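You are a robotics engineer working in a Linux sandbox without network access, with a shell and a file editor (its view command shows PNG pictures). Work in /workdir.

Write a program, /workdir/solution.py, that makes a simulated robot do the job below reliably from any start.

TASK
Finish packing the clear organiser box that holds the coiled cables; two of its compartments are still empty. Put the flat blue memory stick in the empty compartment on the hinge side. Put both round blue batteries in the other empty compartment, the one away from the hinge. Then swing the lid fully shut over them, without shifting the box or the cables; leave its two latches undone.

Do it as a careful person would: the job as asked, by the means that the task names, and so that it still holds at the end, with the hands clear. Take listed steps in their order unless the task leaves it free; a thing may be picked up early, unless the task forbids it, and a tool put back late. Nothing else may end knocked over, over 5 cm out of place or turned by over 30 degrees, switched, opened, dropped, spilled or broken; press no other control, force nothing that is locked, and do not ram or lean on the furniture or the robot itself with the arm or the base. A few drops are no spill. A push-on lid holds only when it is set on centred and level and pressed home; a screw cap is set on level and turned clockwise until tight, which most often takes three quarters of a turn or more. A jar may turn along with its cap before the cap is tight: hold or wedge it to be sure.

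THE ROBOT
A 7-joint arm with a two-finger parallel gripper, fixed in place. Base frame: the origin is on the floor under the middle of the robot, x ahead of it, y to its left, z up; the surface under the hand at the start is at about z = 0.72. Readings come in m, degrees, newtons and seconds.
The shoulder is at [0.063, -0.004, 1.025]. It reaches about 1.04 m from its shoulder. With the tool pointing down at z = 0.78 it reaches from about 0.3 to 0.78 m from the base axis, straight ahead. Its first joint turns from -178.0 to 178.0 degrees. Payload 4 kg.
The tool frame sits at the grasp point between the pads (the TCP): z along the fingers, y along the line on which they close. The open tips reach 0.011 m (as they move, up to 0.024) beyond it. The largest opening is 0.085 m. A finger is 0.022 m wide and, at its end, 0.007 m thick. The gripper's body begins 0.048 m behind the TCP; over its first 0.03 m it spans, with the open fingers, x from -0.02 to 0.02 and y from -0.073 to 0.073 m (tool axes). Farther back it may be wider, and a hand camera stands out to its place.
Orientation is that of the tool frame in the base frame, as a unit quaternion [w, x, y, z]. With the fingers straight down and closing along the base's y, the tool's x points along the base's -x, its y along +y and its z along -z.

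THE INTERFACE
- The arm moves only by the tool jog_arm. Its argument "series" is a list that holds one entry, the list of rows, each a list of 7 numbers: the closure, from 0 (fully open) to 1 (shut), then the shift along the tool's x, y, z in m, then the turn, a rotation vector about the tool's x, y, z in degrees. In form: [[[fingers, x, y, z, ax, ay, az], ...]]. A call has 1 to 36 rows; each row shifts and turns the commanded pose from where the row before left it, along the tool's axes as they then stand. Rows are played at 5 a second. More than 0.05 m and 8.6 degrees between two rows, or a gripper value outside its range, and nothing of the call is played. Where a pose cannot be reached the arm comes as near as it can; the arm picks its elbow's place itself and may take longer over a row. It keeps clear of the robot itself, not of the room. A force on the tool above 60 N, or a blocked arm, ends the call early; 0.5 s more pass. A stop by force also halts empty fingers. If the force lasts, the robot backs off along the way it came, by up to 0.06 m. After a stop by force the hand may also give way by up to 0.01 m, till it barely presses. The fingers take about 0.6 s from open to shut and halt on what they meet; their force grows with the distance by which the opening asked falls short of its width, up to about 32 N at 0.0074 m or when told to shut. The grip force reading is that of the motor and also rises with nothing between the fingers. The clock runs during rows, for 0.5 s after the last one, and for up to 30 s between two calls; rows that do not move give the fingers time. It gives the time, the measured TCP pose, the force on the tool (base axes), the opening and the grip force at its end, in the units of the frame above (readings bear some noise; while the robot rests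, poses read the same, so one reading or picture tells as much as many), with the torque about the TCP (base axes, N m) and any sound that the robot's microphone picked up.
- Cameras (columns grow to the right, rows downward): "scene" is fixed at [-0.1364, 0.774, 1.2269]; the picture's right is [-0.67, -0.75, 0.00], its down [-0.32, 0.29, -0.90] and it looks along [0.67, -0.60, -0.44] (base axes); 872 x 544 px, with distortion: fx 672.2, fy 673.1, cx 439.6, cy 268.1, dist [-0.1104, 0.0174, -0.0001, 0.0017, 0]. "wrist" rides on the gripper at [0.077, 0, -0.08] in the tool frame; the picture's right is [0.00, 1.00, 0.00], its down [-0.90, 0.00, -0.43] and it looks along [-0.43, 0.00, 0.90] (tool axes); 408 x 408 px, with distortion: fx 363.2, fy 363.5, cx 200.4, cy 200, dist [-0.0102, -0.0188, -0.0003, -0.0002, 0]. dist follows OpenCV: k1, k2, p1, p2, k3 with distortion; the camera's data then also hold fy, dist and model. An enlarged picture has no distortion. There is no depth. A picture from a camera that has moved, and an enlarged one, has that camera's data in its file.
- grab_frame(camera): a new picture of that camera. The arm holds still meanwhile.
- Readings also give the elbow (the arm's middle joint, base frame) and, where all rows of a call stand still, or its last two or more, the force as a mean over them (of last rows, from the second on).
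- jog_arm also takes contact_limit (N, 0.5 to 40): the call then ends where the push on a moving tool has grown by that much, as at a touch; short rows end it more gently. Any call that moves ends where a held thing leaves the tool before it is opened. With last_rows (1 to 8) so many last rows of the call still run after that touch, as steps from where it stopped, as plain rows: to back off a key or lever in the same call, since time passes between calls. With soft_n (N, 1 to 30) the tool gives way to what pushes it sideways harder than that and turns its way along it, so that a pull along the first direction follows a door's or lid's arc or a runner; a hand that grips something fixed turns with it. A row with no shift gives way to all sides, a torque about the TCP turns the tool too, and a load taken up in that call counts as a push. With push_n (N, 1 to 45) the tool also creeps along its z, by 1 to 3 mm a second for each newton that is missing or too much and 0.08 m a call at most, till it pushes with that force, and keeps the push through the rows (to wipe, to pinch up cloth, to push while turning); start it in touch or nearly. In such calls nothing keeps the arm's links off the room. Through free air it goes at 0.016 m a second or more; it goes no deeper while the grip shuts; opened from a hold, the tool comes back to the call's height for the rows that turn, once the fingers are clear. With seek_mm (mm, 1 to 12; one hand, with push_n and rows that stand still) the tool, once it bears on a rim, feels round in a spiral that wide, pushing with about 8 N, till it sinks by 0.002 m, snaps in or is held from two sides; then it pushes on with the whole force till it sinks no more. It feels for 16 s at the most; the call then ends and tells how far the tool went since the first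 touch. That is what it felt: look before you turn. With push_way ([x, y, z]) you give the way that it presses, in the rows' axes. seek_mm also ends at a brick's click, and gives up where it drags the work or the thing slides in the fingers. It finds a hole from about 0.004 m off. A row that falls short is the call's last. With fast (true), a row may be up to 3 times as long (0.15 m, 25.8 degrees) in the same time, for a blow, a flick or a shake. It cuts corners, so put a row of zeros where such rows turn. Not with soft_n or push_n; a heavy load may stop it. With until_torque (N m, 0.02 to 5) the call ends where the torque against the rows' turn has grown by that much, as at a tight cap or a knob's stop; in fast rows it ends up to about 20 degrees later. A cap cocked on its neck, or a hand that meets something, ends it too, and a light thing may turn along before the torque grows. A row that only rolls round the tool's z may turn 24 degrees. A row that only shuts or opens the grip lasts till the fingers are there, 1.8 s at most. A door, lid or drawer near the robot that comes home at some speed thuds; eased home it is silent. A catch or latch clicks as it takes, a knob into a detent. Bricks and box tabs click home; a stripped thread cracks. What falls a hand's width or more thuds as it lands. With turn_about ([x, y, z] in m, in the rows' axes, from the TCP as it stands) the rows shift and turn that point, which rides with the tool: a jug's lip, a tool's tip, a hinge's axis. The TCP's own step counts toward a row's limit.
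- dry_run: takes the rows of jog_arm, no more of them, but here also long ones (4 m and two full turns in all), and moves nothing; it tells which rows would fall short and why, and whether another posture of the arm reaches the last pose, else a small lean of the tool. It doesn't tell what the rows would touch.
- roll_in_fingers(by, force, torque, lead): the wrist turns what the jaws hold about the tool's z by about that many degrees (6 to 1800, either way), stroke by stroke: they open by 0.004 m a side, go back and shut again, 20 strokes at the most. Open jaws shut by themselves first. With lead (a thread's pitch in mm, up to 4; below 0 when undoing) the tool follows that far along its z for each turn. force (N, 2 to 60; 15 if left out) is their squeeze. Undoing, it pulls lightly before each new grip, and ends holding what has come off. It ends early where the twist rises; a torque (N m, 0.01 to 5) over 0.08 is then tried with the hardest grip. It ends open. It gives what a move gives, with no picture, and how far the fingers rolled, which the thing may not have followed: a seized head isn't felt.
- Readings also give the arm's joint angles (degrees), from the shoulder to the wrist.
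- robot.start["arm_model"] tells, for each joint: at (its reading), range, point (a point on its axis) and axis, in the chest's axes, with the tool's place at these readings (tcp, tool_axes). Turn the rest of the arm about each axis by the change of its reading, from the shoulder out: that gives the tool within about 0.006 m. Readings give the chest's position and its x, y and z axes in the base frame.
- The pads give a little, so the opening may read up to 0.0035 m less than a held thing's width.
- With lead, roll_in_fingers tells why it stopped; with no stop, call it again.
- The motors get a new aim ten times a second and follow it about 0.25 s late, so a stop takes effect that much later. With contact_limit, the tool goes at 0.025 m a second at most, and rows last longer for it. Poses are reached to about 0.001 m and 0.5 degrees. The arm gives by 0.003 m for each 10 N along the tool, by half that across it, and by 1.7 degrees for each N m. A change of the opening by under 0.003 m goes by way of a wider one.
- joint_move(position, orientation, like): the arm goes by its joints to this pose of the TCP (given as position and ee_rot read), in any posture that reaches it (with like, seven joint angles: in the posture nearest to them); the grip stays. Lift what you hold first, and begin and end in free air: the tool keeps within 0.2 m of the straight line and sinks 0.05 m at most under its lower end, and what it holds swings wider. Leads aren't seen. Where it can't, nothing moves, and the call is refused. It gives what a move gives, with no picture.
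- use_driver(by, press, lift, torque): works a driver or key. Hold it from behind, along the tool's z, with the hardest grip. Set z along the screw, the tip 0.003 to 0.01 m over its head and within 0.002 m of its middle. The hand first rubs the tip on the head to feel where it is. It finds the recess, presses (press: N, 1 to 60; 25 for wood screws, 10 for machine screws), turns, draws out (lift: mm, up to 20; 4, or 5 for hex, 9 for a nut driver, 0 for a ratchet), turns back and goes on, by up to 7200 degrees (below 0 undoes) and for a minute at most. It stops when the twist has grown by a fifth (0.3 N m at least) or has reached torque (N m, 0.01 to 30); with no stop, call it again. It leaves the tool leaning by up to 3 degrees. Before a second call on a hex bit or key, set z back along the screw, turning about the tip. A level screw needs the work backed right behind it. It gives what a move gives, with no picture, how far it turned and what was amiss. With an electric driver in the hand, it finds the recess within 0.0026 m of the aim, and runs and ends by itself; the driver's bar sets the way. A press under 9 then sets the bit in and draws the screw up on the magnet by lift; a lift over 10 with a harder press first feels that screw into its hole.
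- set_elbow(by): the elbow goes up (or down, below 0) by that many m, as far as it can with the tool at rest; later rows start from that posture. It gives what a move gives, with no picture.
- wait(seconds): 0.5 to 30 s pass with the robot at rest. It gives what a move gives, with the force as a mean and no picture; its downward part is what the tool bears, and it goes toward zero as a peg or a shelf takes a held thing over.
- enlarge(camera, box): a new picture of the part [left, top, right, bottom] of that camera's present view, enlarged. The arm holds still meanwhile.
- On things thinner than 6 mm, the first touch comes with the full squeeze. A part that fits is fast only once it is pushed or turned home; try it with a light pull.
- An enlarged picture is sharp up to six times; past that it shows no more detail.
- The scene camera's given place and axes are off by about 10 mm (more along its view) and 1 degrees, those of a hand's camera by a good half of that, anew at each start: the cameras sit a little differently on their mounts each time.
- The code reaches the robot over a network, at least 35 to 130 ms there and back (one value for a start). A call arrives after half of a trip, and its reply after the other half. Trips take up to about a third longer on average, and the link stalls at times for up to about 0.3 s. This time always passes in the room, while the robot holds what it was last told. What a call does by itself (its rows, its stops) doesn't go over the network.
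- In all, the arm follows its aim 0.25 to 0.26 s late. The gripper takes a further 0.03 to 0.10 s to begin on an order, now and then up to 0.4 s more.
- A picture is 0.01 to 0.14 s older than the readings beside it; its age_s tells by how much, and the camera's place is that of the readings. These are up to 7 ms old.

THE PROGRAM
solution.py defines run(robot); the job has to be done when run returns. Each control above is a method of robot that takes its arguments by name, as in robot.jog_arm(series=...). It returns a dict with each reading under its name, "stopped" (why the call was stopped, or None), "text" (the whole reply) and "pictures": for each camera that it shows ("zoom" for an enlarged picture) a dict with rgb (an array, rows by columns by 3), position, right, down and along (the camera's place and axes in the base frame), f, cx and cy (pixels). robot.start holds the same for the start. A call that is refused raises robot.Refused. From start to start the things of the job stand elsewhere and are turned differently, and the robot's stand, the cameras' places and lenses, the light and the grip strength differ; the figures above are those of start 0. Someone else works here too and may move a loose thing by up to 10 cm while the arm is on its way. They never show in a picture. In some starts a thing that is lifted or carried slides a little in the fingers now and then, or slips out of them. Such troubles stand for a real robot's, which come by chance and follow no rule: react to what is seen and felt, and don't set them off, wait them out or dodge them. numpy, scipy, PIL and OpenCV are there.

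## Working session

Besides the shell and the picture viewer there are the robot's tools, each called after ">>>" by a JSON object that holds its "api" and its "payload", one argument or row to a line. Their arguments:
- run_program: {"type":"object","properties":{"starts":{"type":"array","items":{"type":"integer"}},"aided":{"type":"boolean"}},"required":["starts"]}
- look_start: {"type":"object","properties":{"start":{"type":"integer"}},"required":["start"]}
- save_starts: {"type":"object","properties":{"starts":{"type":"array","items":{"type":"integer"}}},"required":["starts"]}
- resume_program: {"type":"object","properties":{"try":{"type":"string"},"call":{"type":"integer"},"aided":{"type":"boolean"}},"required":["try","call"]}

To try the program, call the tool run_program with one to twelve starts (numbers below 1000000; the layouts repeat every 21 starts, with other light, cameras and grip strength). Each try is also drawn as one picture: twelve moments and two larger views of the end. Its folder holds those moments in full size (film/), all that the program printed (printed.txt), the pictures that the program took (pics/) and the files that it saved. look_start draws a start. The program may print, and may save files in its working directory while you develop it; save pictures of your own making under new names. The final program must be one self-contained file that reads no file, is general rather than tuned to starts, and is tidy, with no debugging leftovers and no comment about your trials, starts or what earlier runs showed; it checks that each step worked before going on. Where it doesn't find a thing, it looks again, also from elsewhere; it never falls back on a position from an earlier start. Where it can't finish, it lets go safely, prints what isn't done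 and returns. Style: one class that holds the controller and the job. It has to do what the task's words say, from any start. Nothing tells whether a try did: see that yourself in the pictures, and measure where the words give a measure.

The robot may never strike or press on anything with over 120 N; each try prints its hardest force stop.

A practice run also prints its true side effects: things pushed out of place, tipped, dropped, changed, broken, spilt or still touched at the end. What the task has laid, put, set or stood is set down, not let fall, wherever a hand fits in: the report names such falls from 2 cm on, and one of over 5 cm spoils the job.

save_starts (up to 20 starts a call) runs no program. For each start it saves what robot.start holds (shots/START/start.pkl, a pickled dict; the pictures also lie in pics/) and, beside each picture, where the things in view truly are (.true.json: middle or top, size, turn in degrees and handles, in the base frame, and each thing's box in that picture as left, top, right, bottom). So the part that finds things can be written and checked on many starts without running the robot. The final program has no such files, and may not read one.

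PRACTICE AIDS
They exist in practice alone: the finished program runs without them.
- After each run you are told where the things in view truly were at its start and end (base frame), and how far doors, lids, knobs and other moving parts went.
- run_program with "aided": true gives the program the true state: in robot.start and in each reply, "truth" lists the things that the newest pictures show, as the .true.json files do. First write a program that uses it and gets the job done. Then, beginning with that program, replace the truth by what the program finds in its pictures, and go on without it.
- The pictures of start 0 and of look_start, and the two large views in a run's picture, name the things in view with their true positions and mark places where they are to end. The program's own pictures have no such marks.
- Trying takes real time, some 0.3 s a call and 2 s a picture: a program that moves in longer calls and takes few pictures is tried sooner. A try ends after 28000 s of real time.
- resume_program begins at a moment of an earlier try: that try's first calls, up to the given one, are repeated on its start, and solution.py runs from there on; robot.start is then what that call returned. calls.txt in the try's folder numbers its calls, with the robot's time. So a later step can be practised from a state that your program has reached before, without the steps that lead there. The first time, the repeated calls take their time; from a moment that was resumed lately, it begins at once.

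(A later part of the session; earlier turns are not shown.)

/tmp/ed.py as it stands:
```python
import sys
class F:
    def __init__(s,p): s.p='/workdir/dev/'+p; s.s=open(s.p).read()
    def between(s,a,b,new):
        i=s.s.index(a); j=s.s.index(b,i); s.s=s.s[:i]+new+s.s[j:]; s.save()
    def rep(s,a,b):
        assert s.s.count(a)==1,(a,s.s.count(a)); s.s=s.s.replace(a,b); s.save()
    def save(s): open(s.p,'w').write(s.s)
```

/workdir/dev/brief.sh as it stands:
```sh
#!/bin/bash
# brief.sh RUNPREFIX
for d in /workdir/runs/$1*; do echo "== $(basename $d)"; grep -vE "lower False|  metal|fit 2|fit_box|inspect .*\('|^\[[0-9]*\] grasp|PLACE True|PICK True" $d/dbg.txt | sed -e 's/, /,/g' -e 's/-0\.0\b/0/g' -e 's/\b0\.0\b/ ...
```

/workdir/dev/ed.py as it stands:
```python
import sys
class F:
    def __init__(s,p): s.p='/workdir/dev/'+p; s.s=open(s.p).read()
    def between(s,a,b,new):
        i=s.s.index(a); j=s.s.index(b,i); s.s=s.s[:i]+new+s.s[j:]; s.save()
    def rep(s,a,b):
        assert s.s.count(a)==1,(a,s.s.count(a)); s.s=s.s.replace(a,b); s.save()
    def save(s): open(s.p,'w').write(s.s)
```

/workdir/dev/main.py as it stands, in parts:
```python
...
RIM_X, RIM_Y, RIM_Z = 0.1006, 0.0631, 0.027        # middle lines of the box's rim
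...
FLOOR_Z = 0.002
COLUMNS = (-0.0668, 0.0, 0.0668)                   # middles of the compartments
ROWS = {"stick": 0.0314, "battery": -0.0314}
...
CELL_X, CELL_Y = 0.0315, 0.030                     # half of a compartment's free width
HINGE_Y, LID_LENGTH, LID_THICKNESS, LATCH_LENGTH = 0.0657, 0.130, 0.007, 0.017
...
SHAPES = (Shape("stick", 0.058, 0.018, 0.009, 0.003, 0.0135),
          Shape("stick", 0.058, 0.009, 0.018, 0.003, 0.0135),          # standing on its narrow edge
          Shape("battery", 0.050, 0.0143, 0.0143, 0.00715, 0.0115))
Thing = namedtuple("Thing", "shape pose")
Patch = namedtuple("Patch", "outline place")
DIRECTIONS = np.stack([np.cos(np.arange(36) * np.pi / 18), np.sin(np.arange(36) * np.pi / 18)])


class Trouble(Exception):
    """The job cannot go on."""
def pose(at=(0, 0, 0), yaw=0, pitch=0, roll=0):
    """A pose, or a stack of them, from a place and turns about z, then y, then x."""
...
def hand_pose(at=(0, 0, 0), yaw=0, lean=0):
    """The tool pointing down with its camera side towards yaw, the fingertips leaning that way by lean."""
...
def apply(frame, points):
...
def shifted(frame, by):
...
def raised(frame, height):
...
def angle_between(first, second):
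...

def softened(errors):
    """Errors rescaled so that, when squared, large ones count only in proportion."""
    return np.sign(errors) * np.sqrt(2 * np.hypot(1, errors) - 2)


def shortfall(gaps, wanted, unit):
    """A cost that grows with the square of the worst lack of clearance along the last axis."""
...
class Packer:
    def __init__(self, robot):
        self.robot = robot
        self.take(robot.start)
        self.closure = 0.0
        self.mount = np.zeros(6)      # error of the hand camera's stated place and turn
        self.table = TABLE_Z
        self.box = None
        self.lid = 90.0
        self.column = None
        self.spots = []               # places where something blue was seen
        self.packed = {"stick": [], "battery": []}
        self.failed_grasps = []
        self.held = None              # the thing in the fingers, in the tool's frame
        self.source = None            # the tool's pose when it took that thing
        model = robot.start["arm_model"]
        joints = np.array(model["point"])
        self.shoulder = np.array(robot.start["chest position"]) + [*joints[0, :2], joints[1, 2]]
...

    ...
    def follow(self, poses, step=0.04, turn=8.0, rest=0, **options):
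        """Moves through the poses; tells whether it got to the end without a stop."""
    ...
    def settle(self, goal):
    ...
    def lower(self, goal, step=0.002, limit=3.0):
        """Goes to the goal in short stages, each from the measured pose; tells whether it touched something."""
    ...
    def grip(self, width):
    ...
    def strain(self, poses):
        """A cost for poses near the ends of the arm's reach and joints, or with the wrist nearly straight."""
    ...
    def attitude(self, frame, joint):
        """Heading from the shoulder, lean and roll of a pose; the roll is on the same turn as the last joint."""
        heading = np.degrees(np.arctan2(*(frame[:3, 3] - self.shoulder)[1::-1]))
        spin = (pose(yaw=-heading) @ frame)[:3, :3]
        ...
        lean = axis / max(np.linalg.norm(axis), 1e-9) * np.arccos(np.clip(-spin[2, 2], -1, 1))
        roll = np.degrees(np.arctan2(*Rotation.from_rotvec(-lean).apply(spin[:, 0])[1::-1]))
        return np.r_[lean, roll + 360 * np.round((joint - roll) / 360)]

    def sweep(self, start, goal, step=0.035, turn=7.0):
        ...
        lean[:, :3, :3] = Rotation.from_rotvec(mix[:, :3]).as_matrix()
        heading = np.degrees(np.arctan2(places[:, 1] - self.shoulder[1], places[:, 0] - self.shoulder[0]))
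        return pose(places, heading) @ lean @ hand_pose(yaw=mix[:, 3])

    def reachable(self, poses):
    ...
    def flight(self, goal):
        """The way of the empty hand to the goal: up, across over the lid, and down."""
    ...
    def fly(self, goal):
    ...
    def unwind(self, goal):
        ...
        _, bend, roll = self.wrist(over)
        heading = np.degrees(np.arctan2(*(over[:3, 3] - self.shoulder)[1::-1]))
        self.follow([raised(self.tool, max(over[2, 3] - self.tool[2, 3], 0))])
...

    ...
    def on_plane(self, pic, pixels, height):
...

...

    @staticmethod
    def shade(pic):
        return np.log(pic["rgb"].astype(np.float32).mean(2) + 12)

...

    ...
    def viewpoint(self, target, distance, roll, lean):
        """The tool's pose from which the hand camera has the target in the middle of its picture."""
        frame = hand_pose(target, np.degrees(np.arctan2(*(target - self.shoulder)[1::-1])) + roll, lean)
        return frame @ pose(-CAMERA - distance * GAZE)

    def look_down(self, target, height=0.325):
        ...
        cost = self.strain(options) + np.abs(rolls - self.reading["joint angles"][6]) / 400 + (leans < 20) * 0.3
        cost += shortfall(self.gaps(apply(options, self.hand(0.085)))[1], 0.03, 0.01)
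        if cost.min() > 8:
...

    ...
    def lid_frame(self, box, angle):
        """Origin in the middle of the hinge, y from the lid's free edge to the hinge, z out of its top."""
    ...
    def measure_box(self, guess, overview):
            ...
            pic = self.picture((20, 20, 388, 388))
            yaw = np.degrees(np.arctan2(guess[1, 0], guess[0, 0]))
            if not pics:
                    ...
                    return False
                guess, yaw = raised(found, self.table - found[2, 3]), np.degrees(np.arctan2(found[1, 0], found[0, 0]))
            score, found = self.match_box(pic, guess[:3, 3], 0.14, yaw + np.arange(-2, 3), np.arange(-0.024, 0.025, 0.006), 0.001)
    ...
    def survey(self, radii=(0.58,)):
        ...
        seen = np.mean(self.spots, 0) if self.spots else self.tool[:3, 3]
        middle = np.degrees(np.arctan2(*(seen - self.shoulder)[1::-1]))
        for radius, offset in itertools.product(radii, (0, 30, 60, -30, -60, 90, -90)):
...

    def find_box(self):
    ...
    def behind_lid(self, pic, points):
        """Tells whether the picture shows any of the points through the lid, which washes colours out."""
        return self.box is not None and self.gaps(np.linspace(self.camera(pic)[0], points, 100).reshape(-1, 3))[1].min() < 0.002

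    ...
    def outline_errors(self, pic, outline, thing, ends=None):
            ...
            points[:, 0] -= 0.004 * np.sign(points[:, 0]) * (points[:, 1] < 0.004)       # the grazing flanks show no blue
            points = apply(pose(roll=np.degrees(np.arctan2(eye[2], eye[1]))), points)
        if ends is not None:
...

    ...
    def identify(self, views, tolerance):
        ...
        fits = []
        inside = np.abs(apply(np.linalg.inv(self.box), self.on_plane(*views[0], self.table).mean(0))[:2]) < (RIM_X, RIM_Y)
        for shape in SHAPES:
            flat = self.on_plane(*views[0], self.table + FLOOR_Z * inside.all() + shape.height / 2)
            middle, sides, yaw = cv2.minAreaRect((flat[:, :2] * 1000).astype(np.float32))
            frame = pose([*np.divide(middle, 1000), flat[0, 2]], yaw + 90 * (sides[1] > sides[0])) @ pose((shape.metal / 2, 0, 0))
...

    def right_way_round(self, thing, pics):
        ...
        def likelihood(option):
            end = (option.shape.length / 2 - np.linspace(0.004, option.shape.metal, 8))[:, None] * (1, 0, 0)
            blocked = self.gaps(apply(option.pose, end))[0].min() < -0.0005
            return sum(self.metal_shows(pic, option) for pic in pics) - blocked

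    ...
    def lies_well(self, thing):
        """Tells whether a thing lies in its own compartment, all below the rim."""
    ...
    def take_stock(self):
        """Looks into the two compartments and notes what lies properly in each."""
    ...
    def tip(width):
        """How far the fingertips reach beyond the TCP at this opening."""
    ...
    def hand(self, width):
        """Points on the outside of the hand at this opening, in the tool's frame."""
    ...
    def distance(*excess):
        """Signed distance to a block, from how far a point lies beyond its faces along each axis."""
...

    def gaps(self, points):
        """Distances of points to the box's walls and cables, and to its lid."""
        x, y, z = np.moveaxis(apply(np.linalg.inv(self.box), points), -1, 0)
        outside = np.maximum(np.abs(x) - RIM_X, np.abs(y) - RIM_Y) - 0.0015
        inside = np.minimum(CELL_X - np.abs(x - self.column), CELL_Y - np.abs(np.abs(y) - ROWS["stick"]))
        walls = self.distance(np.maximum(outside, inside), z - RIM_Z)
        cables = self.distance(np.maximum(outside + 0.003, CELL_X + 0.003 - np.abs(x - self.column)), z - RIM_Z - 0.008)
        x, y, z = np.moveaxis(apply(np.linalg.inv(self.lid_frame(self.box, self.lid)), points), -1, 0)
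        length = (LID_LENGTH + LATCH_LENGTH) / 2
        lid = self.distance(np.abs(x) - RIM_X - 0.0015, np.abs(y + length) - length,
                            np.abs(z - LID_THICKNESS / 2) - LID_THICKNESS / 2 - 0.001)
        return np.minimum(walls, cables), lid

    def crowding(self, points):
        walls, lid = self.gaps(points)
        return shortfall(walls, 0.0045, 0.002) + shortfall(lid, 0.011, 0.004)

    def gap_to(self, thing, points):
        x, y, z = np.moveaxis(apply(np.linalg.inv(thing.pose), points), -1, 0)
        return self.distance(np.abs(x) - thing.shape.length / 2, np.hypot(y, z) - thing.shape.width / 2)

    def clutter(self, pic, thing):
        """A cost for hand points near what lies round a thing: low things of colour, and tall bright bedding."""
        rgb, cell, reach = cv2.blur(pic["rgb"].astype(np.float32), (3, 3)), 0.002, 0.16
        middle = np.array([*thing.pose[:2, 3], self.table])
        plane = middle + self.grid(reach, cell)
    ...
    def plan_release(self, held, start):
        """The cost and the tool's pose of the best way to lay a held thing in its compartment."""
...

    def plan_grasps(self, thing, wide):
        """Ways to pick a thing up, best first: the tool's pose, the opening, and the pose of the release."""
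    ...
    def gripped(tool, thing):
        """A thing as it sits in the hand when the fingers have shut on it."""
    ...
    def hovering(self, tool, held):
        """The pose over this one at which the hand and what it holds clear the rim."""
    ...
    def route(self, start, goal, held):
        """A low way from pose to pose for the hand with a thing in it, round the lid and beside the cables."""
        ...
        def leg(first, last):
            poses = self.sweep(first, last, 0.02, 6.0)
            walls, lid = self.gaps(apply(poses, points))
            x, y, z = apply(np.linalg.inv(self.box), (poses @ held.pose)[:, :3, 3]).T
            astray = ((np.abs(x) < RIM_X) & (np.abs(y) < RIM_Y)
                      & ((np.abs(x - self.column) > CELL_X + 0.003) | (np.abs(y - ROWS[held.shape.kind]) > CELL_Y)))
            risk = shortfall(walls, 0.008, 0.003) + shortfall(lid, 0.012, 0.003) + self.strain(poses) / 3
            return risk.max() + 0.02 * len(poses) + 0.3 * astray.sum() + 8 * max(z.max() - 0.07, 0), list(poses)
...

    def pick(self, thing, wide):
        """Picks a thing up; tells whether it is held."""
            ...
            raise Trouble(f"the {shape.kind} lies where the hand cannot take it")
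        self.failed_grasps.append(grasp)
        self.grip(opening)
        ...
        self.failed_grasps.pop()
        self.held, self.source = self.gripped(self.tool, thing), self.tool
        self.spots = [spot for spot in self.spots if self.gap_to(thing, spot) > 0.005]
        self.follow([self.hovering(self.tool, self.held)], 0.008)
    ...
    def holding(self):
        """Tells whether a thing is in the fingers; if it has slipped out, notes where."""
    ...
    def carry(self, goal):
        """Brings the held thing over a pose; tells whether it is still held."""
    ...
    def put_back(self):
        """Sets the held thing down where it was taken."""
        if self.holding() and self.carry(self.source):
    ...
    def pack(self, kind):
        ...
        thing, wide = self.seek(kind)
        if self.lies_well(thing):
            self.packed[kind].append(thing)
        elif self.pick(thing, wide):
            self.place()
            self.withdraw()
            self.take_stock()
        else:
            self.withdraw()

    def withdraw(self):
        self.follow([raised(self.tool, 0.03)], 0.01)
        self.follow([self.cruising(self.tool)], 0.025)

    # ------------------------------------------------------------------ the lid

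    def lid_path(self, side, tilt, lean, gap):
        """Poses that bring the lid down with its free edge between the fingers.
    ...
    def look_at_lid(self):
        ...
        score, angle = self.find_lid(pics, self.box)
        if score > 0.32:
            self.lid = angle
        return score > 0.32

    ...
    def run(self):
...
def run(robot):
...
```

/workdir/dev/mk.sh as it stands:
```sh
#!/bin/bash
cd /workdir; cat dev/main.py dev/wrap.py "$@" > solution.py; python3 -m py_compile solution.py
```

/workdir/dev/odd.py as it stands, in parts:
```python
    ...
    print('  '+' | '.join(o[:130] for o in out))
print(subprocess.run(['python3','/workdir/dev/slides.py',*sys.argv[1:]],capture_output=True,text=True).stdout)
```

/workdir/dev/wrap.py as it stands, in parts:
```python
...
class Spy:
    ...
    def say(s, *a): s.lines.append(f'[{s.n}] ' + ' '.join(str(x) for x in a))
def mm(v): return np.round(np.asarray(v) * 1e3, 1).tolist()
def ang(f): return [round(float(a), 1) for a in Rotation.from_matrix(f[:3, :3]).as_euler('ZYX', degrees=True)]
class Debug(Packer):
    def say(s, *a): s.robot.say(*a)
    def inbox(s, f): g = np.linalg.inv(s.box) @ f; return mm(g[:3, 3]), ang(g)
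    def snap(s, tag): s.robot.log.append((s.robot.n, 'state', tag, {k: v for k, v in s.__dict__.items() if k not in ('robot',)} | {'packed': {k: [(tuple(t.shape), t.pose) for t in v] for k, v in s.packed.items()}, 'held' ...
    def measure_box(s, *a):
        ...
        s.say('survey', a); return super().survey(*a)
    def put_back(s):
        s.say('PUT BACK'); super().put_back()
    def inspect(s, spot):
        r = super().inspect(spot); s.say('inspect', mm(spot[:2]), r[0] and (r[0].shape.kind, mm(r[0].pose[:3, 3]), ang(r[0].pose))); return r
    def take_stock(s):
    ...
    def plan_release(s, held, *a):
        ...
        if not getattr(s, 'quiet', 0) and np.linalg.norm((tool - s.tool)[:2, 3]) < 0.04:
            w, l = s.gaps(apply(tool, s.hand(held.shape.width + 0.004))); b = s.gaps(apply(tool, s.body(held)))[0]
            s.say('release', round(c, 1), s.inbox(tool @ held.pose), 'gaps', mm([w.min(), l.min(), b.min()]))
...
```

```bash
cd /workdir && python3 - <<'EOF'
import sys; sys.path.insert(0,'/workdir/dev')
from ed import F
m=F('main.py')
m.rep("score > 0.32:","score > 0.33:"); m.rep("return score > 0.32","return score > 0.33")
m.between('    def gaps(','    def gap_to(','''    def gaps(self, points):
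        """Distances of points to the box's walls, to the room that its cables may take up, and to its lid."""
        x, y, z = np.moveaxis(apply(np.linalg.inv(self.box), points), -1, 0)
        outside = np.maximum(np.abs(x) - RIM_X, np.abs(y) - RIM_Y) - 0.0015
        inside = np.minimum(CELL_X - np.minimum(np.abs(x), np.abs(np.abs(x) - COLUMNS[2])), CELL_Y - np.abs(np.abs(y) - ROWS["stick"]))
        walls = self.distance(np.maximum(outside, inside), z - RIM_Z)
        cables = self.distance(np.maximum(outside + 0.003, CELL_X + 0.003 - np.abs(x - self.column)), z - RIM_Z - 0.008)
        x, y, z = np.moveaxis(apply(np.linalg.inv(self.lid_frame(self.box, self.lid)), points), -1, 0)
        length = (LID_LENGTH + LATCH_LENGTH) / 2
        lid = self.distance(np.abs(x) - RIM_X - 0.0015, np.abs(y + length) - length,
                            np.abs(z - LID_THICKNESS / 2) - LID_THICKNESS / 2 - 0.001)
        return Gaps(walls, cables, lid)

    def crowding(self, points):
        walls, cables, lid = self.gaps(points)
        return shortfall(np.minimum(walls, cables), 0.0045, 0.002) + shortfall(lid, 0.011, 0.004)

    def collides(self, points, margin=0.001):
        walls, _, lid = self.gaps(points)
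        return min(walls.min(), lid.min(), points[..., 2].min() - self.table + 0.003) < margin

    def in_box(self, place):
        return bool((np.abs(apply(np.linalg.inv(self.box), place)[:2]) < (RIM_X, RIM_Y)).all())

''')
m.rep('Patch = namedtuple("Patch", "outline place")\n','Patch = namedtuple("Patch", "outline place")\nGaps = namedtuple("Gaps", "walls cables lid")\n')
m.rep("self.hand(0.085)))[1], 0.03, 0.01)","self.hand(0.085))).lid, 0.03, 0.01)")
m.rep(".reshape(-1, 3))[1].min() < 0.002",".reshape(-1, 3)).lid.min() < 0.002")
m.rep("self.gaps(apply(option.pose, end))[0].min()","self.gaps(apply(option.pose, end)).walls.min()")
m.rep('''        inside = np.abs(apply(np.linalg.inv(self.box), self.on_plane(*views[0], self.table).mean(0))[:2]) < (RIM_X, RIM_Y)
        for shape in SHAPES:
            flat = self.on_plane(*views[0], self.table + FLOOR_Z * inside.all() + shape.height / 2)
''','''        ground = self.table + FLOOR_Z * self.in_box(self.on_plane(*views[0], self.table + 0.007).mean(0))
        for shape in SHAPES:
            flat = self.on_plane(*views[0], ground + shape.height / 2)
''')
m.rep("            walls, lid = self.gaps(apply(poses, points))\n","            walls, cables, lid = self.gaps(apply(poses, points))\n")
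m.rep("risk = shortfall(walls, 0.008, 0.003)","risk = shortfall(np.minimum(walls, cables), 0.008, 0.003)")
m.rep('''def softened(''','''def bearing(vector):
    return np.degrees(np.arctan2(vector[..., 1], vector[..., 0]))


def softened(''')
m.between('    def plan_grasps(','    @staticmethod\n    def gripped(','''    def plan_grasps(self, thing, clutter):
        """Ways to pick a thing up, best first: the tool's pose, the opening, and the pose of the release."""
        shape, frame, spare = thing.shape, thing.pose, thing.pose[2, 3] - self.table - thing.shape.height / 2
        alongs, rises = (-0.014, -0.007, 0, 0.007, 0.014), (0, 0.004)
        if spare < 0.005:
            frame, alongs, rises = pose(frame[:3, 3] - (0, 0, max(spare - FLOOR_Z, 0)), bearing(frame[:3, 0])), alongs[1:4], (0,)
        rolls = (0,) if shape.kind == "stick" else (0, -12, 12, -24, 24)
        options = []
        for yaw, lean, along in itertools.product((0, 180), (0, -12, 12, -22, 22, -30, 30), alongs):
            picks = []
            for roll, play, rise in itertools.product(rolls, (0.013, 0.008), rises):
                tool = pose((along, 0, 0), roll=roll) @ hand_pose(yaw=yaw, lean=lean) @ pose((0, 0, -self.tip(shape.width)))
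                lowest = apply(tool, self.hand(shape.width))[:, 2].min() + shape.height / 2 - rise
                tool = frame @ tool @ pose((0, 0, lowest / -tool[2, 2]))
                points = apply(tool, self.hand(shape.width + play))
                cost = (self.crowding(points) + clutter(points) + self.strain(tool) + self.strain(raised(tool, 0.04))
                        + (lean / 40) ** 2 + (roll / 18) ** 2 + (along / 0.016) ** 2 + (0.013 - play) / 0.016 + rise / 0.004)
                cost += 15 * sum(angle_between(tool, other) < 15 for other in self.failures_near(thing))
                if not self.collides(points):
                    picks.append((float(cost), tool, shape.width + play))
            options += sorted(picks, key=lambda pick: pick[0])[:1]
        plans = []
        for cost, tool, opening in sorted(options, key=lambda option: option[0])[:36]:
            if len(plans) >= 12 and cost > min(plan[0] for plan in plans):
                break
            more, release = self.plan_release(self.gripped(tool, Thing(shape, frame)), tool)
            plans.append((cost + more, tool, opening, release))
        return [plan[1:] for plan in sorted(plans, key=lambda plan: plan[0])]

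    def failures_near(self, thing):
        return [grasp for grasp in self.failed_grasps if np.linalg.norm((grasp - thing.pose)[:2, 3]) < 0.025]

    def choose_grasp(self, thing, clutter):
        """The best grasp and opening that the arm can carry through, or None if the thing is hemmed in."""
        if len(self.failures_near(thing)) < 3:
            for grasp, opening, release in self.plan_grasps(thing, clutter):
                held = self.gripped(grasp, thing)
                lifted, hover = self.hovering(grasp, held), self.hovering(release, held)
                if self.reachable([*self.flight(grasp), lifted, *self.route(lifted, hover, held)[::2], hover, release]):
                    return grasp, opening
        return None

    def plan_drag(self, thing, clutter):
        """Where the fingertips begin and end, on top of a thing, to slide or roll it to where it can be gripped."""
        shape, middle, yaw = thing.shape, thing.pose[:3, 3], bearing(thing.pose[:3, 0])
        rolls = shape.kind == "battery"
        grasp = hand_pose(middle + (0, 0, self.tip(shape.width) - shape.height / 2), yaw)
        fingers, body = apply(grasp, self.hand(shape.width + 0.013)), self.body(thing)
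        options = []
        for way, length in itertools.product((-90, 90) if rolls else range(0, 360, 45), (0.006, 0.012, 0.018, 0.026)):
            ahead = pose(yaw=yaw + way)[:3, 0]
            passing = body + np.linspace(0, length, 8)[1:, None, None] * ahead
            cost = self.crowding(fingers + length * ahead) + clutter(fingers + length * ahead) + clutter(passing).mean()
            cost += 100 * self.collides(passing, -0.0015) + length / 0.05
            for turn, lean, lead in itertools.product((0, 180), (0, -15, 15), (0, 0.004, 0.008)):
                start = hand_pose(middle + lead * ahead + (0, 0, shape.height / 2), yaw + way + turn, lean) @ pose((0, 0, -self.tip(0)))
                stroke = np.array([start, shifted(start, length * ahead * (1 + rolls))])
                tips = apply(stroke, self.hand(0.005))
                more = (self.crowding(tips) + self.strain(stroke)).max() + 100 * self.collides(tips) + abs(lean) / 5 + lead / 0.01
                options.append((cost + more, stroke))
        for cost, stroke in sorted(options, key=lambda option: option[0])[:10]:
            if cost < 100 and self.reachable([*self.flight(stroke[0]), stroke[1]]):
                return stroke
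        raise Trouble(f"the {shape.kind} lies where the hand cannot take it")

''')
m.between('    def pick(','        self.failed_grasps.append(grasp)','''    def drag(self, start, end):
        self.failed_grasps.clear()
        self.grip(0.005)
        self.fly(raised(start, 0.1))
        if not self.lower(raised(start, 0.03), 0.008, 5.0):
            self.settle(raised(start, 0.03))
            touched = self.lower(raised(start, 0.005), 0.003, 2.0) or self.lower(raised(start, -0.004), 0.001, 2.0)
            if touched and self.tool[2, 3] < start[2, 3] + 0.008:
                self.follow([shifted(self.tool, (end - start)[:3, 3])], 0.002, push_n=2.0)

    def pick(self, thing, grasp, opening):
        """Picks a thing up; tells whether it is held."""
        shape = thing.shape
''')
m.rep('''        self.held, self.source = self.gripped(self.tool, thing), self.tool
''','''        self.held = self.gripped(self.tool, thing)
        if self.source is None or not self.in_box(thing.pose[:3, 3]):
            self.source = self.tool
''')
m.rep("# the tool's pose when it took that thing","# the tool's pose when it last took a thing from the table")
m.rep('"""Sets the held thing down where it was taken."""','"""Sets the held thing down on the table."""')
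m.between('''        if self.lies_well(thing):
            self.packed''','    def withdraw(','''        if self.lies_well(thing):
            self.packed[kind].append(thing)
            return
        clutter = self.clutter(wide, thing)
        plan = self.choose_grasp(thing, clutter)
        if plan is None:
            self.drag(*self.plan_drag(thing, clutter))
        elif self.pick(thing, *plan):
            self.place()
        elif not self.in_box(thing.pose[:3, 3]):
            self.withdraw()
            return
        self.withdraw()
        self.take_stock()

''')
import re
s=m.s
s=s.replace("np.degrees(np.arctan2(*(frame[:3, 3] - self.shoulder)[1::-1]))","bearing(frame[:3, 3] - self.shoulder)")
s=s.replace("np.degrees(np.arctan2(*Rotation.from_rotvec(-lean).apply(spin[:, 0])[1::-1]))","bearing(Rotation.from_rotvec(-lean).apply(spin[:, 0]))")
s=s.replace("np.degrees(np.arctan2(places[:, 1] - self.shoulder[1], places[:, 0] - self.shoulder[0]))","bearing(places - self.shoulder)")
s=s.replace("np.degrees(np.arctan2(*(over[:3, 3] - self.shoulder)[1::-1]))","bearing(over[:3, 3] - self.shoulder)")
s=s.replace("np.degrees(np.arctan2(*(target - self.shoulder)[1::-1]))","bearing(target - self.shoulder)")
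s=s.replace("np.degrees(np.arctan2(*(seen - self.shoulder)[1::-1]))","bearing(seen - self.shoulder)")
s=s.replace("np.degrees(np.arctan2(guess[1, 0], guess[0, 0]))","bearing(guess[:3, 0])").replace("np.degrees(np.arctan2(found[1, 0], found[0, 0]))","bearing(found[:3, 0])")
s=s.replace("np.degrees(np.arctan2(eye[2], eye[1]))","bearing(eye[1:])")
m.s=s; m.save()
w=F('wrap.py')
w.rep("w, l = s.gaps(apply(tool","w, _, l = s.gaps(apply(tool")
w.rep("    def put_back(s):","""    def drag(s, a, b):
        s.snap('drag'); s.say('DRAG', s.inbox(a), mm((np.linalg.inv(s.box) @ (b - a))[:2, 3])); super().drag(a, b); s.say('DRAGGED', s.reading['wrist_force'], s.inbox(s.tool)[0])
    def put_back(s):""")
w.rep("s.say('inspect', mm(spot[:2]), r[0] and (r[0].shape.kind, mm(r[0].pose[:3, 3]), ang(r[0].pose)))","s.say('inspect', mm(spot[:2]), r[0] and (r[0].shape.kind, s.inbox(r[0].pose)))")
o=F('odd.py'); o.rep("'STOP|","'DRAG|DROP|STOP|")
EOF
cat > dev/x_drop.py <<'EOF'
ATTEMPTS = 40
def dropper(job, plan):
    """plan: list of (kind, x, y, bottom z, yaw, roll) in the box frame (mm)."""
    plain = job.place
    def place():
        if not plan or plan[0][0] != job.held.shape.kind[0]: return plain()
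        _, x, y, z, yaw, roll = plan.pop(0)
        opts = [job.box @ pose((x / 1e3, y / 1e3, z / 1e3 + job.held.shape.height / 2), yaw + t, 0, roll) @ np.linalg.inv(job.held.pose) for t in (0, 180)]
        g = min(opts, key=lambda g: job.strain(g) + job.crowding(apply(g, job.hand(0.03))))
        job.carry(g); job.settle(job.hovering(g, job.held)); job.lower(g, 0.003)
        if not job.holding(): return
        w = job.held.shape.width; job.held = None; job.grip(w + 0.006); job.spots.append(np.array([*job.tool[:2, 3], 0.727]))
        job.follow([raised(job.tool, 0.02)], 0.004); job.robot.grab_frame(camera='wrist')
        T = [t for t in job.robot.now if t['name'] in ('usb stick', 'aa battery')]
        job.say('DROP', (x, y, z, yaw), [(mm(apply(np.linalg.inv(job.box), np.array(t['centre']))), t.get('tilt')) for t in sorted(T, key=lambda t: np.linalg.norm(t['centre'] - job.tool[:3, 3]))[:1]])
    job.place = place
PLANS = [[('s', 115, -25, 30, 90, 0), ('s', 67, -48, 30, 0, 0), ('b', 112, -25, 30, 90, 0), ('b', 67, -8, 32, 90, 0)],
         [('s', 85, 30, 34, 20, 0), ('s', 60, 5, 34, 70, 0), ('b', 85, -32, 34, 10, 0), ('b', 67, 12, 30, 0, 0)],
         [('s', 0, -31, 38, 30, 0), ('b', 60, -76, 30, 0, 0), ('b', 30, -35, 38, 0, 0)]]
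def custom(job):
    job.find_box(); dropper(job, list(PLANS[int(abs(job.box[0, 3]) * 1e3 > 170) + int(job.box[0, 3] * 1e3 > 250)])); job.find_box = lambda: None; job.run()
EOF
dev/mk.sh dev/x_drop.py; grep -n "arctan2" dev/main.py | cut -c1-120
```

```text
77:    return np.degrees(np.arctan2(vector[..., 1], vector[..., 0]))
161:        heading = np.arctan2(arm[..., 1], arm[..., 0])
166:        bend = sign * np.arctan2(np.linalg.norm(axis, axis=-1), (forearm * along).sum(-1))
168:        roll = np.arctan2((side * axis).sum(-1), (side * np.cross(along, axis)).sum(-1))
```

>>> {"api": "run_program", "payload": {
  "starts": [38,32,52],
  "aided": true
}}

```text
start 38: the program crashed; ended at 658 s after 452 calls; force stops 0; side effects: none; picture: runs/021_start38/film.png
truly, at the start (base frame, m): usb stick middle [0.429, 0.369, 0.724], turned 73.0 degrees; organiser box back right compartment top [0.195, 0.597, 0.722], turned 0.0 degrees; aa battery middle [0.28, 0.527, 0.727], turned 136.0 degrees; organiser box front right compartment top [0.195, 0.534, 0.722], turned 0.0 degrees; aa battery middle [0.401, 0.564, 0.727], turned -92.0 degrees; organiser box lid middle [0.128, 0.635, 0.813], turned to 87.7 degrees (shut 0.0, open 200.0); front left coiled white cable wide plug middle [0.06, 0.518, 0.734], turned 120.0 degrees; front left coiled white cable small plug middle [0.043, 0.552, 0.734], turned 117.0 degrees; front left coiled white cable middle [0.063, 0.535, 0.727]; coiled ivory cable small plug middle [0.139, 0.509, 0.733], turned -91.0 degrees; back left coiled white cable small plug middle [0.048, 0.579, 0.733], turned -136.0 degrees; coiled ivory cable wide plug middle [0.134, 0.552, 0.735], turned -70.0 degrees; coiled ivory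 cable middle [0.125, 0.533, 0.727]; back left coiled white cable wide plug middle [0.079, 0.593, 0.734], turned -150.0 degrees; clear organiser box middle [0.128, 0.563, 0.733], turned 0.0 degrees; back middle coiled white cable small plug middle [0.108, 0.608, 0.738], turned 132.0 degrees
truly, at the end (base frame, m): usb stick middle [0.194, 0.597, 0.727], turned -47.0 degrees; organiser box back right compartment top [0.196, 0.596, 0.722], turned -1.0 degrees; aa battery middle [0.2, 0.531, 0.729], turned -115.0 degrees; organiser box front right compartment top [0.195, 0.533, 0.722], turned -1.0 degrees; aa battery middle [0.182, 0.538, 0.729], turned -121.0 degrees; organiser box lid middle [0.129, 0.565, 0.753], turned to -0.0 degrees (shut 0.0, open 200.0); right organiser box latch middle [0.184, 0.491, 0.75], turned to 88.0 degrees (shut 0.0, open 110.0); left organiser box latch middle [0.072, 0.492, 0.75], turned to 88.0 degrees (shut 0.0, open 110.0); coiled ivory cable small plug middle [0.139, 0.509, 0.733], turned -92.0 degrees; coiled ivory cable wide plug middle [0.134, 0.552, 0.734], turned -70.0 degrees; coiled ivory cable middle [0.125, 0.533, 0.727]; back middle coiled white cable wide plug middle [0.136, 0.584, 0.734], turned 133.0 degrees; clear organiser box middle [0.128, 0.563, 0.733], turned -1.0 degrees; front left coiled white cable wide plug middle [0.06, 0.519, 0.734], turned 120.0 degrees; front left coiled white cable middle [0.063, 0.536, 0.727]; back left coiled white cable wide plug middle [0.079, 0.595, 0.734], turned -149.0 degrees
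truly, parts that move: organiser box lid turns from 0 (shut) to 200 (open) degrees: 87.7 at the start, -0 to 89 on the way, -0 at the end; right organiser box latch turns from 0 (shut) to 110 (open) degrees: 88 at the start, 88 to 88 on the way, 88 at the end; left organiser box latch turns from 0 (shut) to 110 (open) degrees: 88 at the start, 88 to 88 on the way, 88 at the end
The stick and both batteries are packed and the lid is shut.
Traceback (most recent call last):
  File "solution.py", line 1304, in run
    open('dbg.txt', 'w').write('\n'.join(spy.lines) + '\n'); pickle.dump(log, open('log.pkl', 'wb'))
                                                             ~~~~~~~~~~~^^^^^^^^^^^^^^^^^^^^^^^^^^^^
AttributeError: Can't get local object 'dropper.<locals>.place'

start 32: the program crashed; ended at 117 s after 74 calls; force stops 0; side effects: coil plug a was pushed out of place; coil plug c was pushed out of place; cable box was pushed out of place; coil plug c was pushed out of place; coil plug c was pushed out of place; coil plug a was pushed out of place; picture: runs/021_start32/film.png
truly, at the start (base frame, m): usb stick middle [0.271, 0.35, 0.724], turned 105.0 degrees; organiser box back right compartment top [0.267, 0.641, 0.722], turned 0.0 degrees; aa battery middle [0.465, 0.474, 0.727], turned 2.0 degrees; organiser box front right compartment top [0.267, 0.578, 0.722], turned 0.0 degrees; aa battery middle [0.609, 0.489, 0.727], turned -17.0 degrees; organiser box lid middle [0.2, 0.68, 0.813], turned to 87.7 degrees (shut 0.0, open 200.0); left organiser box latch middle [0.144, 0.674, 0.887], turned to 88.0 degrees (shut 0.0, open 110.0); right organiser box latch middle [0.256, 0.674, 0.887], turned to 88.0 degrees (shut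 0.0, open 110.0); marker pen middle [0.3, 0.42, 0.729], turned 0.0 degrees; front left coiled white cable wide plug middle [0.133, 0.563, 0.734], turned 121.0 degrees; coiled ivory cable small plug middle [0.21, 0.554, 0.734], turned -93.0 degrees; front left coiled white cable middle [0.136, 0.58, 0.727]; coiled ivory cable middle [0.197, 0.577, 0.727]; front left coiled white cable small plug middle [0.115, 0.596, 0.734], turned 119.0 degrees; coiled ivory cable wide plug middle [0.205, 0.596, 0.734], turned -69.0 degrees
truly, at the end (base frame, m): usb stick middle [0.286, 0.638, 0.724], turned -159.0 degrees; organiser box back right compartment top [0.191, 0.672, 0.722], turned 18.0 degrees; aa battery middle [0.465, 0.474, 0.727], turned 2.0 degrees; organiser box front right compartment top [0.21, 0.612, 0.722], turned 18.0 degrees; aa battery middle [0.609, 0.489, 0.727], turned -17.0 degrees; organiser box lid middle [0.137, 0.622, 0.753], turned to -0.0 degrees (shut 0.0, open 200.0); right organiser box latch middle [0.213, 0.569, 0.75], turned to 89.7 degrees (shut 0.0, open 110.0); coiled ivory cable small plug middle [0.164, 0.572, 0.734], turned -75.0 degrees; coiled ivory cable wide plug middle [0.148, 0.611, 0.734], turned -52.0 degrees; back middle coiled white cable wide plug middle [0.139, 0.642, 0.734], turned 152.0 degrees; coiled ivory cable middle [0.144, 0.59, 0.727]; clear organiser box middle [0.138, 0.62, 0.733], turned 18.0 degrees; left organiser box latch middle [0.106, 0.534, 0.75], turned to 88.0 degrees (shut 0.0, open 110.0); back middle coiled white cable middle [0.129, 0.655, 0.727]; back middle coiled white cable small plug middle [0.105, 0.661, 0.739], turned 140.0 degrees; front left coiled white cable wide plug middle [0.088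, 0.557, 0.734], turned 142.0 degrees
truly, parts that move: organiser box lid turns from 0 (shut) to 200 (open) degrees: 87.7 at the start, -0 to 87.7 on the way, -0 at the end; left organiser box latch turns from 0 (shut) to 110 (open) degrees: 88 at the start, 88 to 88 on the way, 88 at the end; right organiser box latch turns from 0 (shut) to 110 (open) degrees: 88 at the start, 88 to 89.7 on the way, 89.7 at the end
Stopped: the stick lies where the hand cannot take it. Not done: packing a stick, packing a battery, packing a battery, shutting the lid.
Traceback (most recent call last):
  File "solution.py", line 1304, in run
    open('dbg.txt', 'w').write('\n'.join(spy.lines) + '\n'); pickle.dump(log, open('log.pkl', 'wb'))
                                                             ~~~~~~~~~~~^^^^^^^^^^^^^^^^^^^^^^^^^^^^
AttributeError: Can't get local object 'dropper.<locals>.place'

start 52: the program crashed; ended at 637 s after 413 calls; force stops 0; side effects: none; picture: runs/021_start52/film.png
truly, at the start (base frame, m): usb stick middle [0.329, 0.29, 0.724], turned -177.0 degrees; organiser box back right compartment top [0.351, 0.546, 0.722], turned 0.0 degrees; aa battery middle [0.432, 0.586, 0.727], turned 61.0 degrees; organiser box front right compartment top [0.351, 0.483, 0.722], turned 0.0 degrees; aa battery middle [0.431, 0.45, 0.727], turned -85.0 degrees; organiser box lid middle [0.284, 0.585, 0.813], turned to 87.8 degrees (shut 0.0, open 200.0)
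truly, at the end (base frame, m): usb stick middle [0.347, 0.545, 0.727], turned 129.0 degrees; organiser box back right compartment top [0.351, 0.545, 0.722], turned 0.0 degrees; aa battery middle [0.29, 0.478, 0.734], turned -180.0 degrees; organiser box front right compartment top [0.351, 0.482, 0.722], turned 0.0 degrees; aa battery middle [0.352, 0.488, 0.729], turned 179.0 degrees; organiser box lid middle [0.284, 0.585, 0.813], turned to 88.5 degrees (shut 0.0, open 200.0); left organiser box latch middle [0.228, 0.58, 0.887], turned to 88.0 degrees (shut 0.0, open 110.0); right organiser box latch middle [0.34, 0.58, 0.887], turned to 88.0 degrees (shut 0.0, open 110.0); coiled ivory cable small plug middle [0.294, 0.458, 0.733], turned -92.0 degrees; coiled ivory cable wide plug middle [0.29, 0.502, 0.733], turned -73.0 degrees; front left coiled white cable wide plug middle [0.216, 0.468, 0.734], turned 122.0 degrees; coiled ivory cable middle [0.281, 0.482, 0.727]; back middle coiled white cable wide plug middle [0.291, 0.533, 0.735], turned 132.0 degrees; clear organiser box middle [0.284, 0.512, 0.733], turned 0.0 degrees; back middle coiled white cable small plug middle [0.265, 0.558, 0.74], turned 129.0 degrees; front left coiled white cable middle [0.219, 0.485, 0.727]
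truly, parts that move: organiser box lid turns from 0 (shut) to 200 (open) degrees: 87.8 at the start, 87.8 to 88.5 on the way, 88.5 at the end; right organiser box latch turns from 0 (shut) to 110 (open) degrees: 88 at the start, 88 to 88 on the way, 88 at the end; left organiser box latch turns from 0 (shut) to 110 (open) degrees: 88 at the start, 88 to 88 on the way, 88 at the end
Stopped: the battery lies where the hand cannot take it. Not done: packing a battery, shutting the lid.
Traceback (most recent call last):
  File "solution.py", line 1304, in run
    open('dbg.txt', 'w').write('\n'.join(spy.lines) + '\n'); pickle.dump(log, open('log.pkl', 'wb'))
                                                             ~~~~~~~~~~~^^^^^^^^^^^^^^^^^^^^^^^^^^^^
AttributeError: Can't get local object 'dropper.<locals>.place'
```

```bash
cd /workdir && sed -i "s/if k not in ('robot',)/if k not in ('robot', 'place', 'find_box', 'paths')/" dev/wrap.py; dev/brief.sh 021_start32 150 | grep -vE "lid |measure_box|STOCK|survey"; sed -n 38,56p runs/021_start32/calls.txt | tr '\n' ';'; ls runs/021_start32/pics | tr '\n' ' '
```

```text
== 021_start32
[30]   fit 1 stick [-3.6,0.3,-1.2] [0.2,-1.6,0] misfit 0.5 
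[35]   lower True [-0.2,-0.4,3.2] 0.0307
[39] MOVED clear organiser box ([0.2,0.608,0.733],0) ([0.143,0.615,0.733],15.0)
[43] MOVED clear organiser box ([0.143,0.615,0.733],15.0) ([0.142,0.616,0.733],15.0)
[44] MOVED clear organiser box ([0.142,0.616,0.733],15.0) ([0.138,0.62,0.733],18.0)
[45] MOVED clear organiser box ([0.138,0.62,0.733],18.0) ([0.137,0.62,0.733],18.0)
[46] MOVED clear organiser box ([0.137,0.62,0.733],18.0) ([0.138,0.62,0.733],18.0)
[47] DROP (85,30,34,20) [([85.9,28.1,4.6],0)]
[48] SOUND ['heard: thud']
[64] WRONG battery [0.99,0.02] [-5.7,0.4,-4.4]
[64] ODD identify [4.2,3.9,2.0,1.6,3.3,1.7] (('battery',0.05,0.0143),[280.8,635.7,728.4],[-152.6,0,0])
[72] PUT BACK
38 72.0 s jog_arm;39 78.7 s jog_arm;40 79.7 s jog_arm;41 80.6 s jog_arm;42 81.6 s jog_arm;43 82.9 s jog_arm;44 84.1 s jog_arm;45 85.0 s jog_arm;46 86.6 s jog_arm;47 86.6 s grab_frame;48 88.0 s jog_arm;49 89.6 s jog_arm;50 90.7 s jog_arm;51 93.7 s jog_arm;52 93.7 s grab_frame;53 93.8 s enlarge;54 95.1 s jog_arm;55 95.2 s grab_frame;56 95.5 s enlarge;000_scene.json 000_scene.png 000_wrist.json 000_wrist.png 002_scene.json 002_scene.png 004_wrist.json 004_wrist.png 007_zoom.json 007_zoom.png 009_zoom.json 009_zoom.png 012_zoom.json 012_zoom.png 015_zoom.json 015_zoom.png 017_zoom.json 017_zoom.png 020_zoom.json 020_zoom.png 024_wrist.json 024_wrist.png 025_wrist.json 025_wrist.png 026_zoom.json 026_zoom.png 028_wrist.json 028_wrist.png 029_zoom.json 029_zoom.png 037_wrist.json 037_wrist.png 058_wrist.json 058_wrist.png 064_wrist.json 064_wrist.png 065_zoom.json 065_zoom.png 068_wrist.json 068_wrist.png 069_zoom.json 069_zoom.png 071_zoom.json 071_zoom.png 074_wrist.json 074_wrist.png 075_zoom.json 075_zoom.png 077_wrist.json 077_wrist.png 078_zoom.json 078_zoom.png 082_wrist.json 082_wrist.png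 083_wrist.json 083_wrist.png 084_zoom.json 084_zoom.png 086_wrist.json 086_wrist.png 087_zoom.json 087_zoom.png 
```

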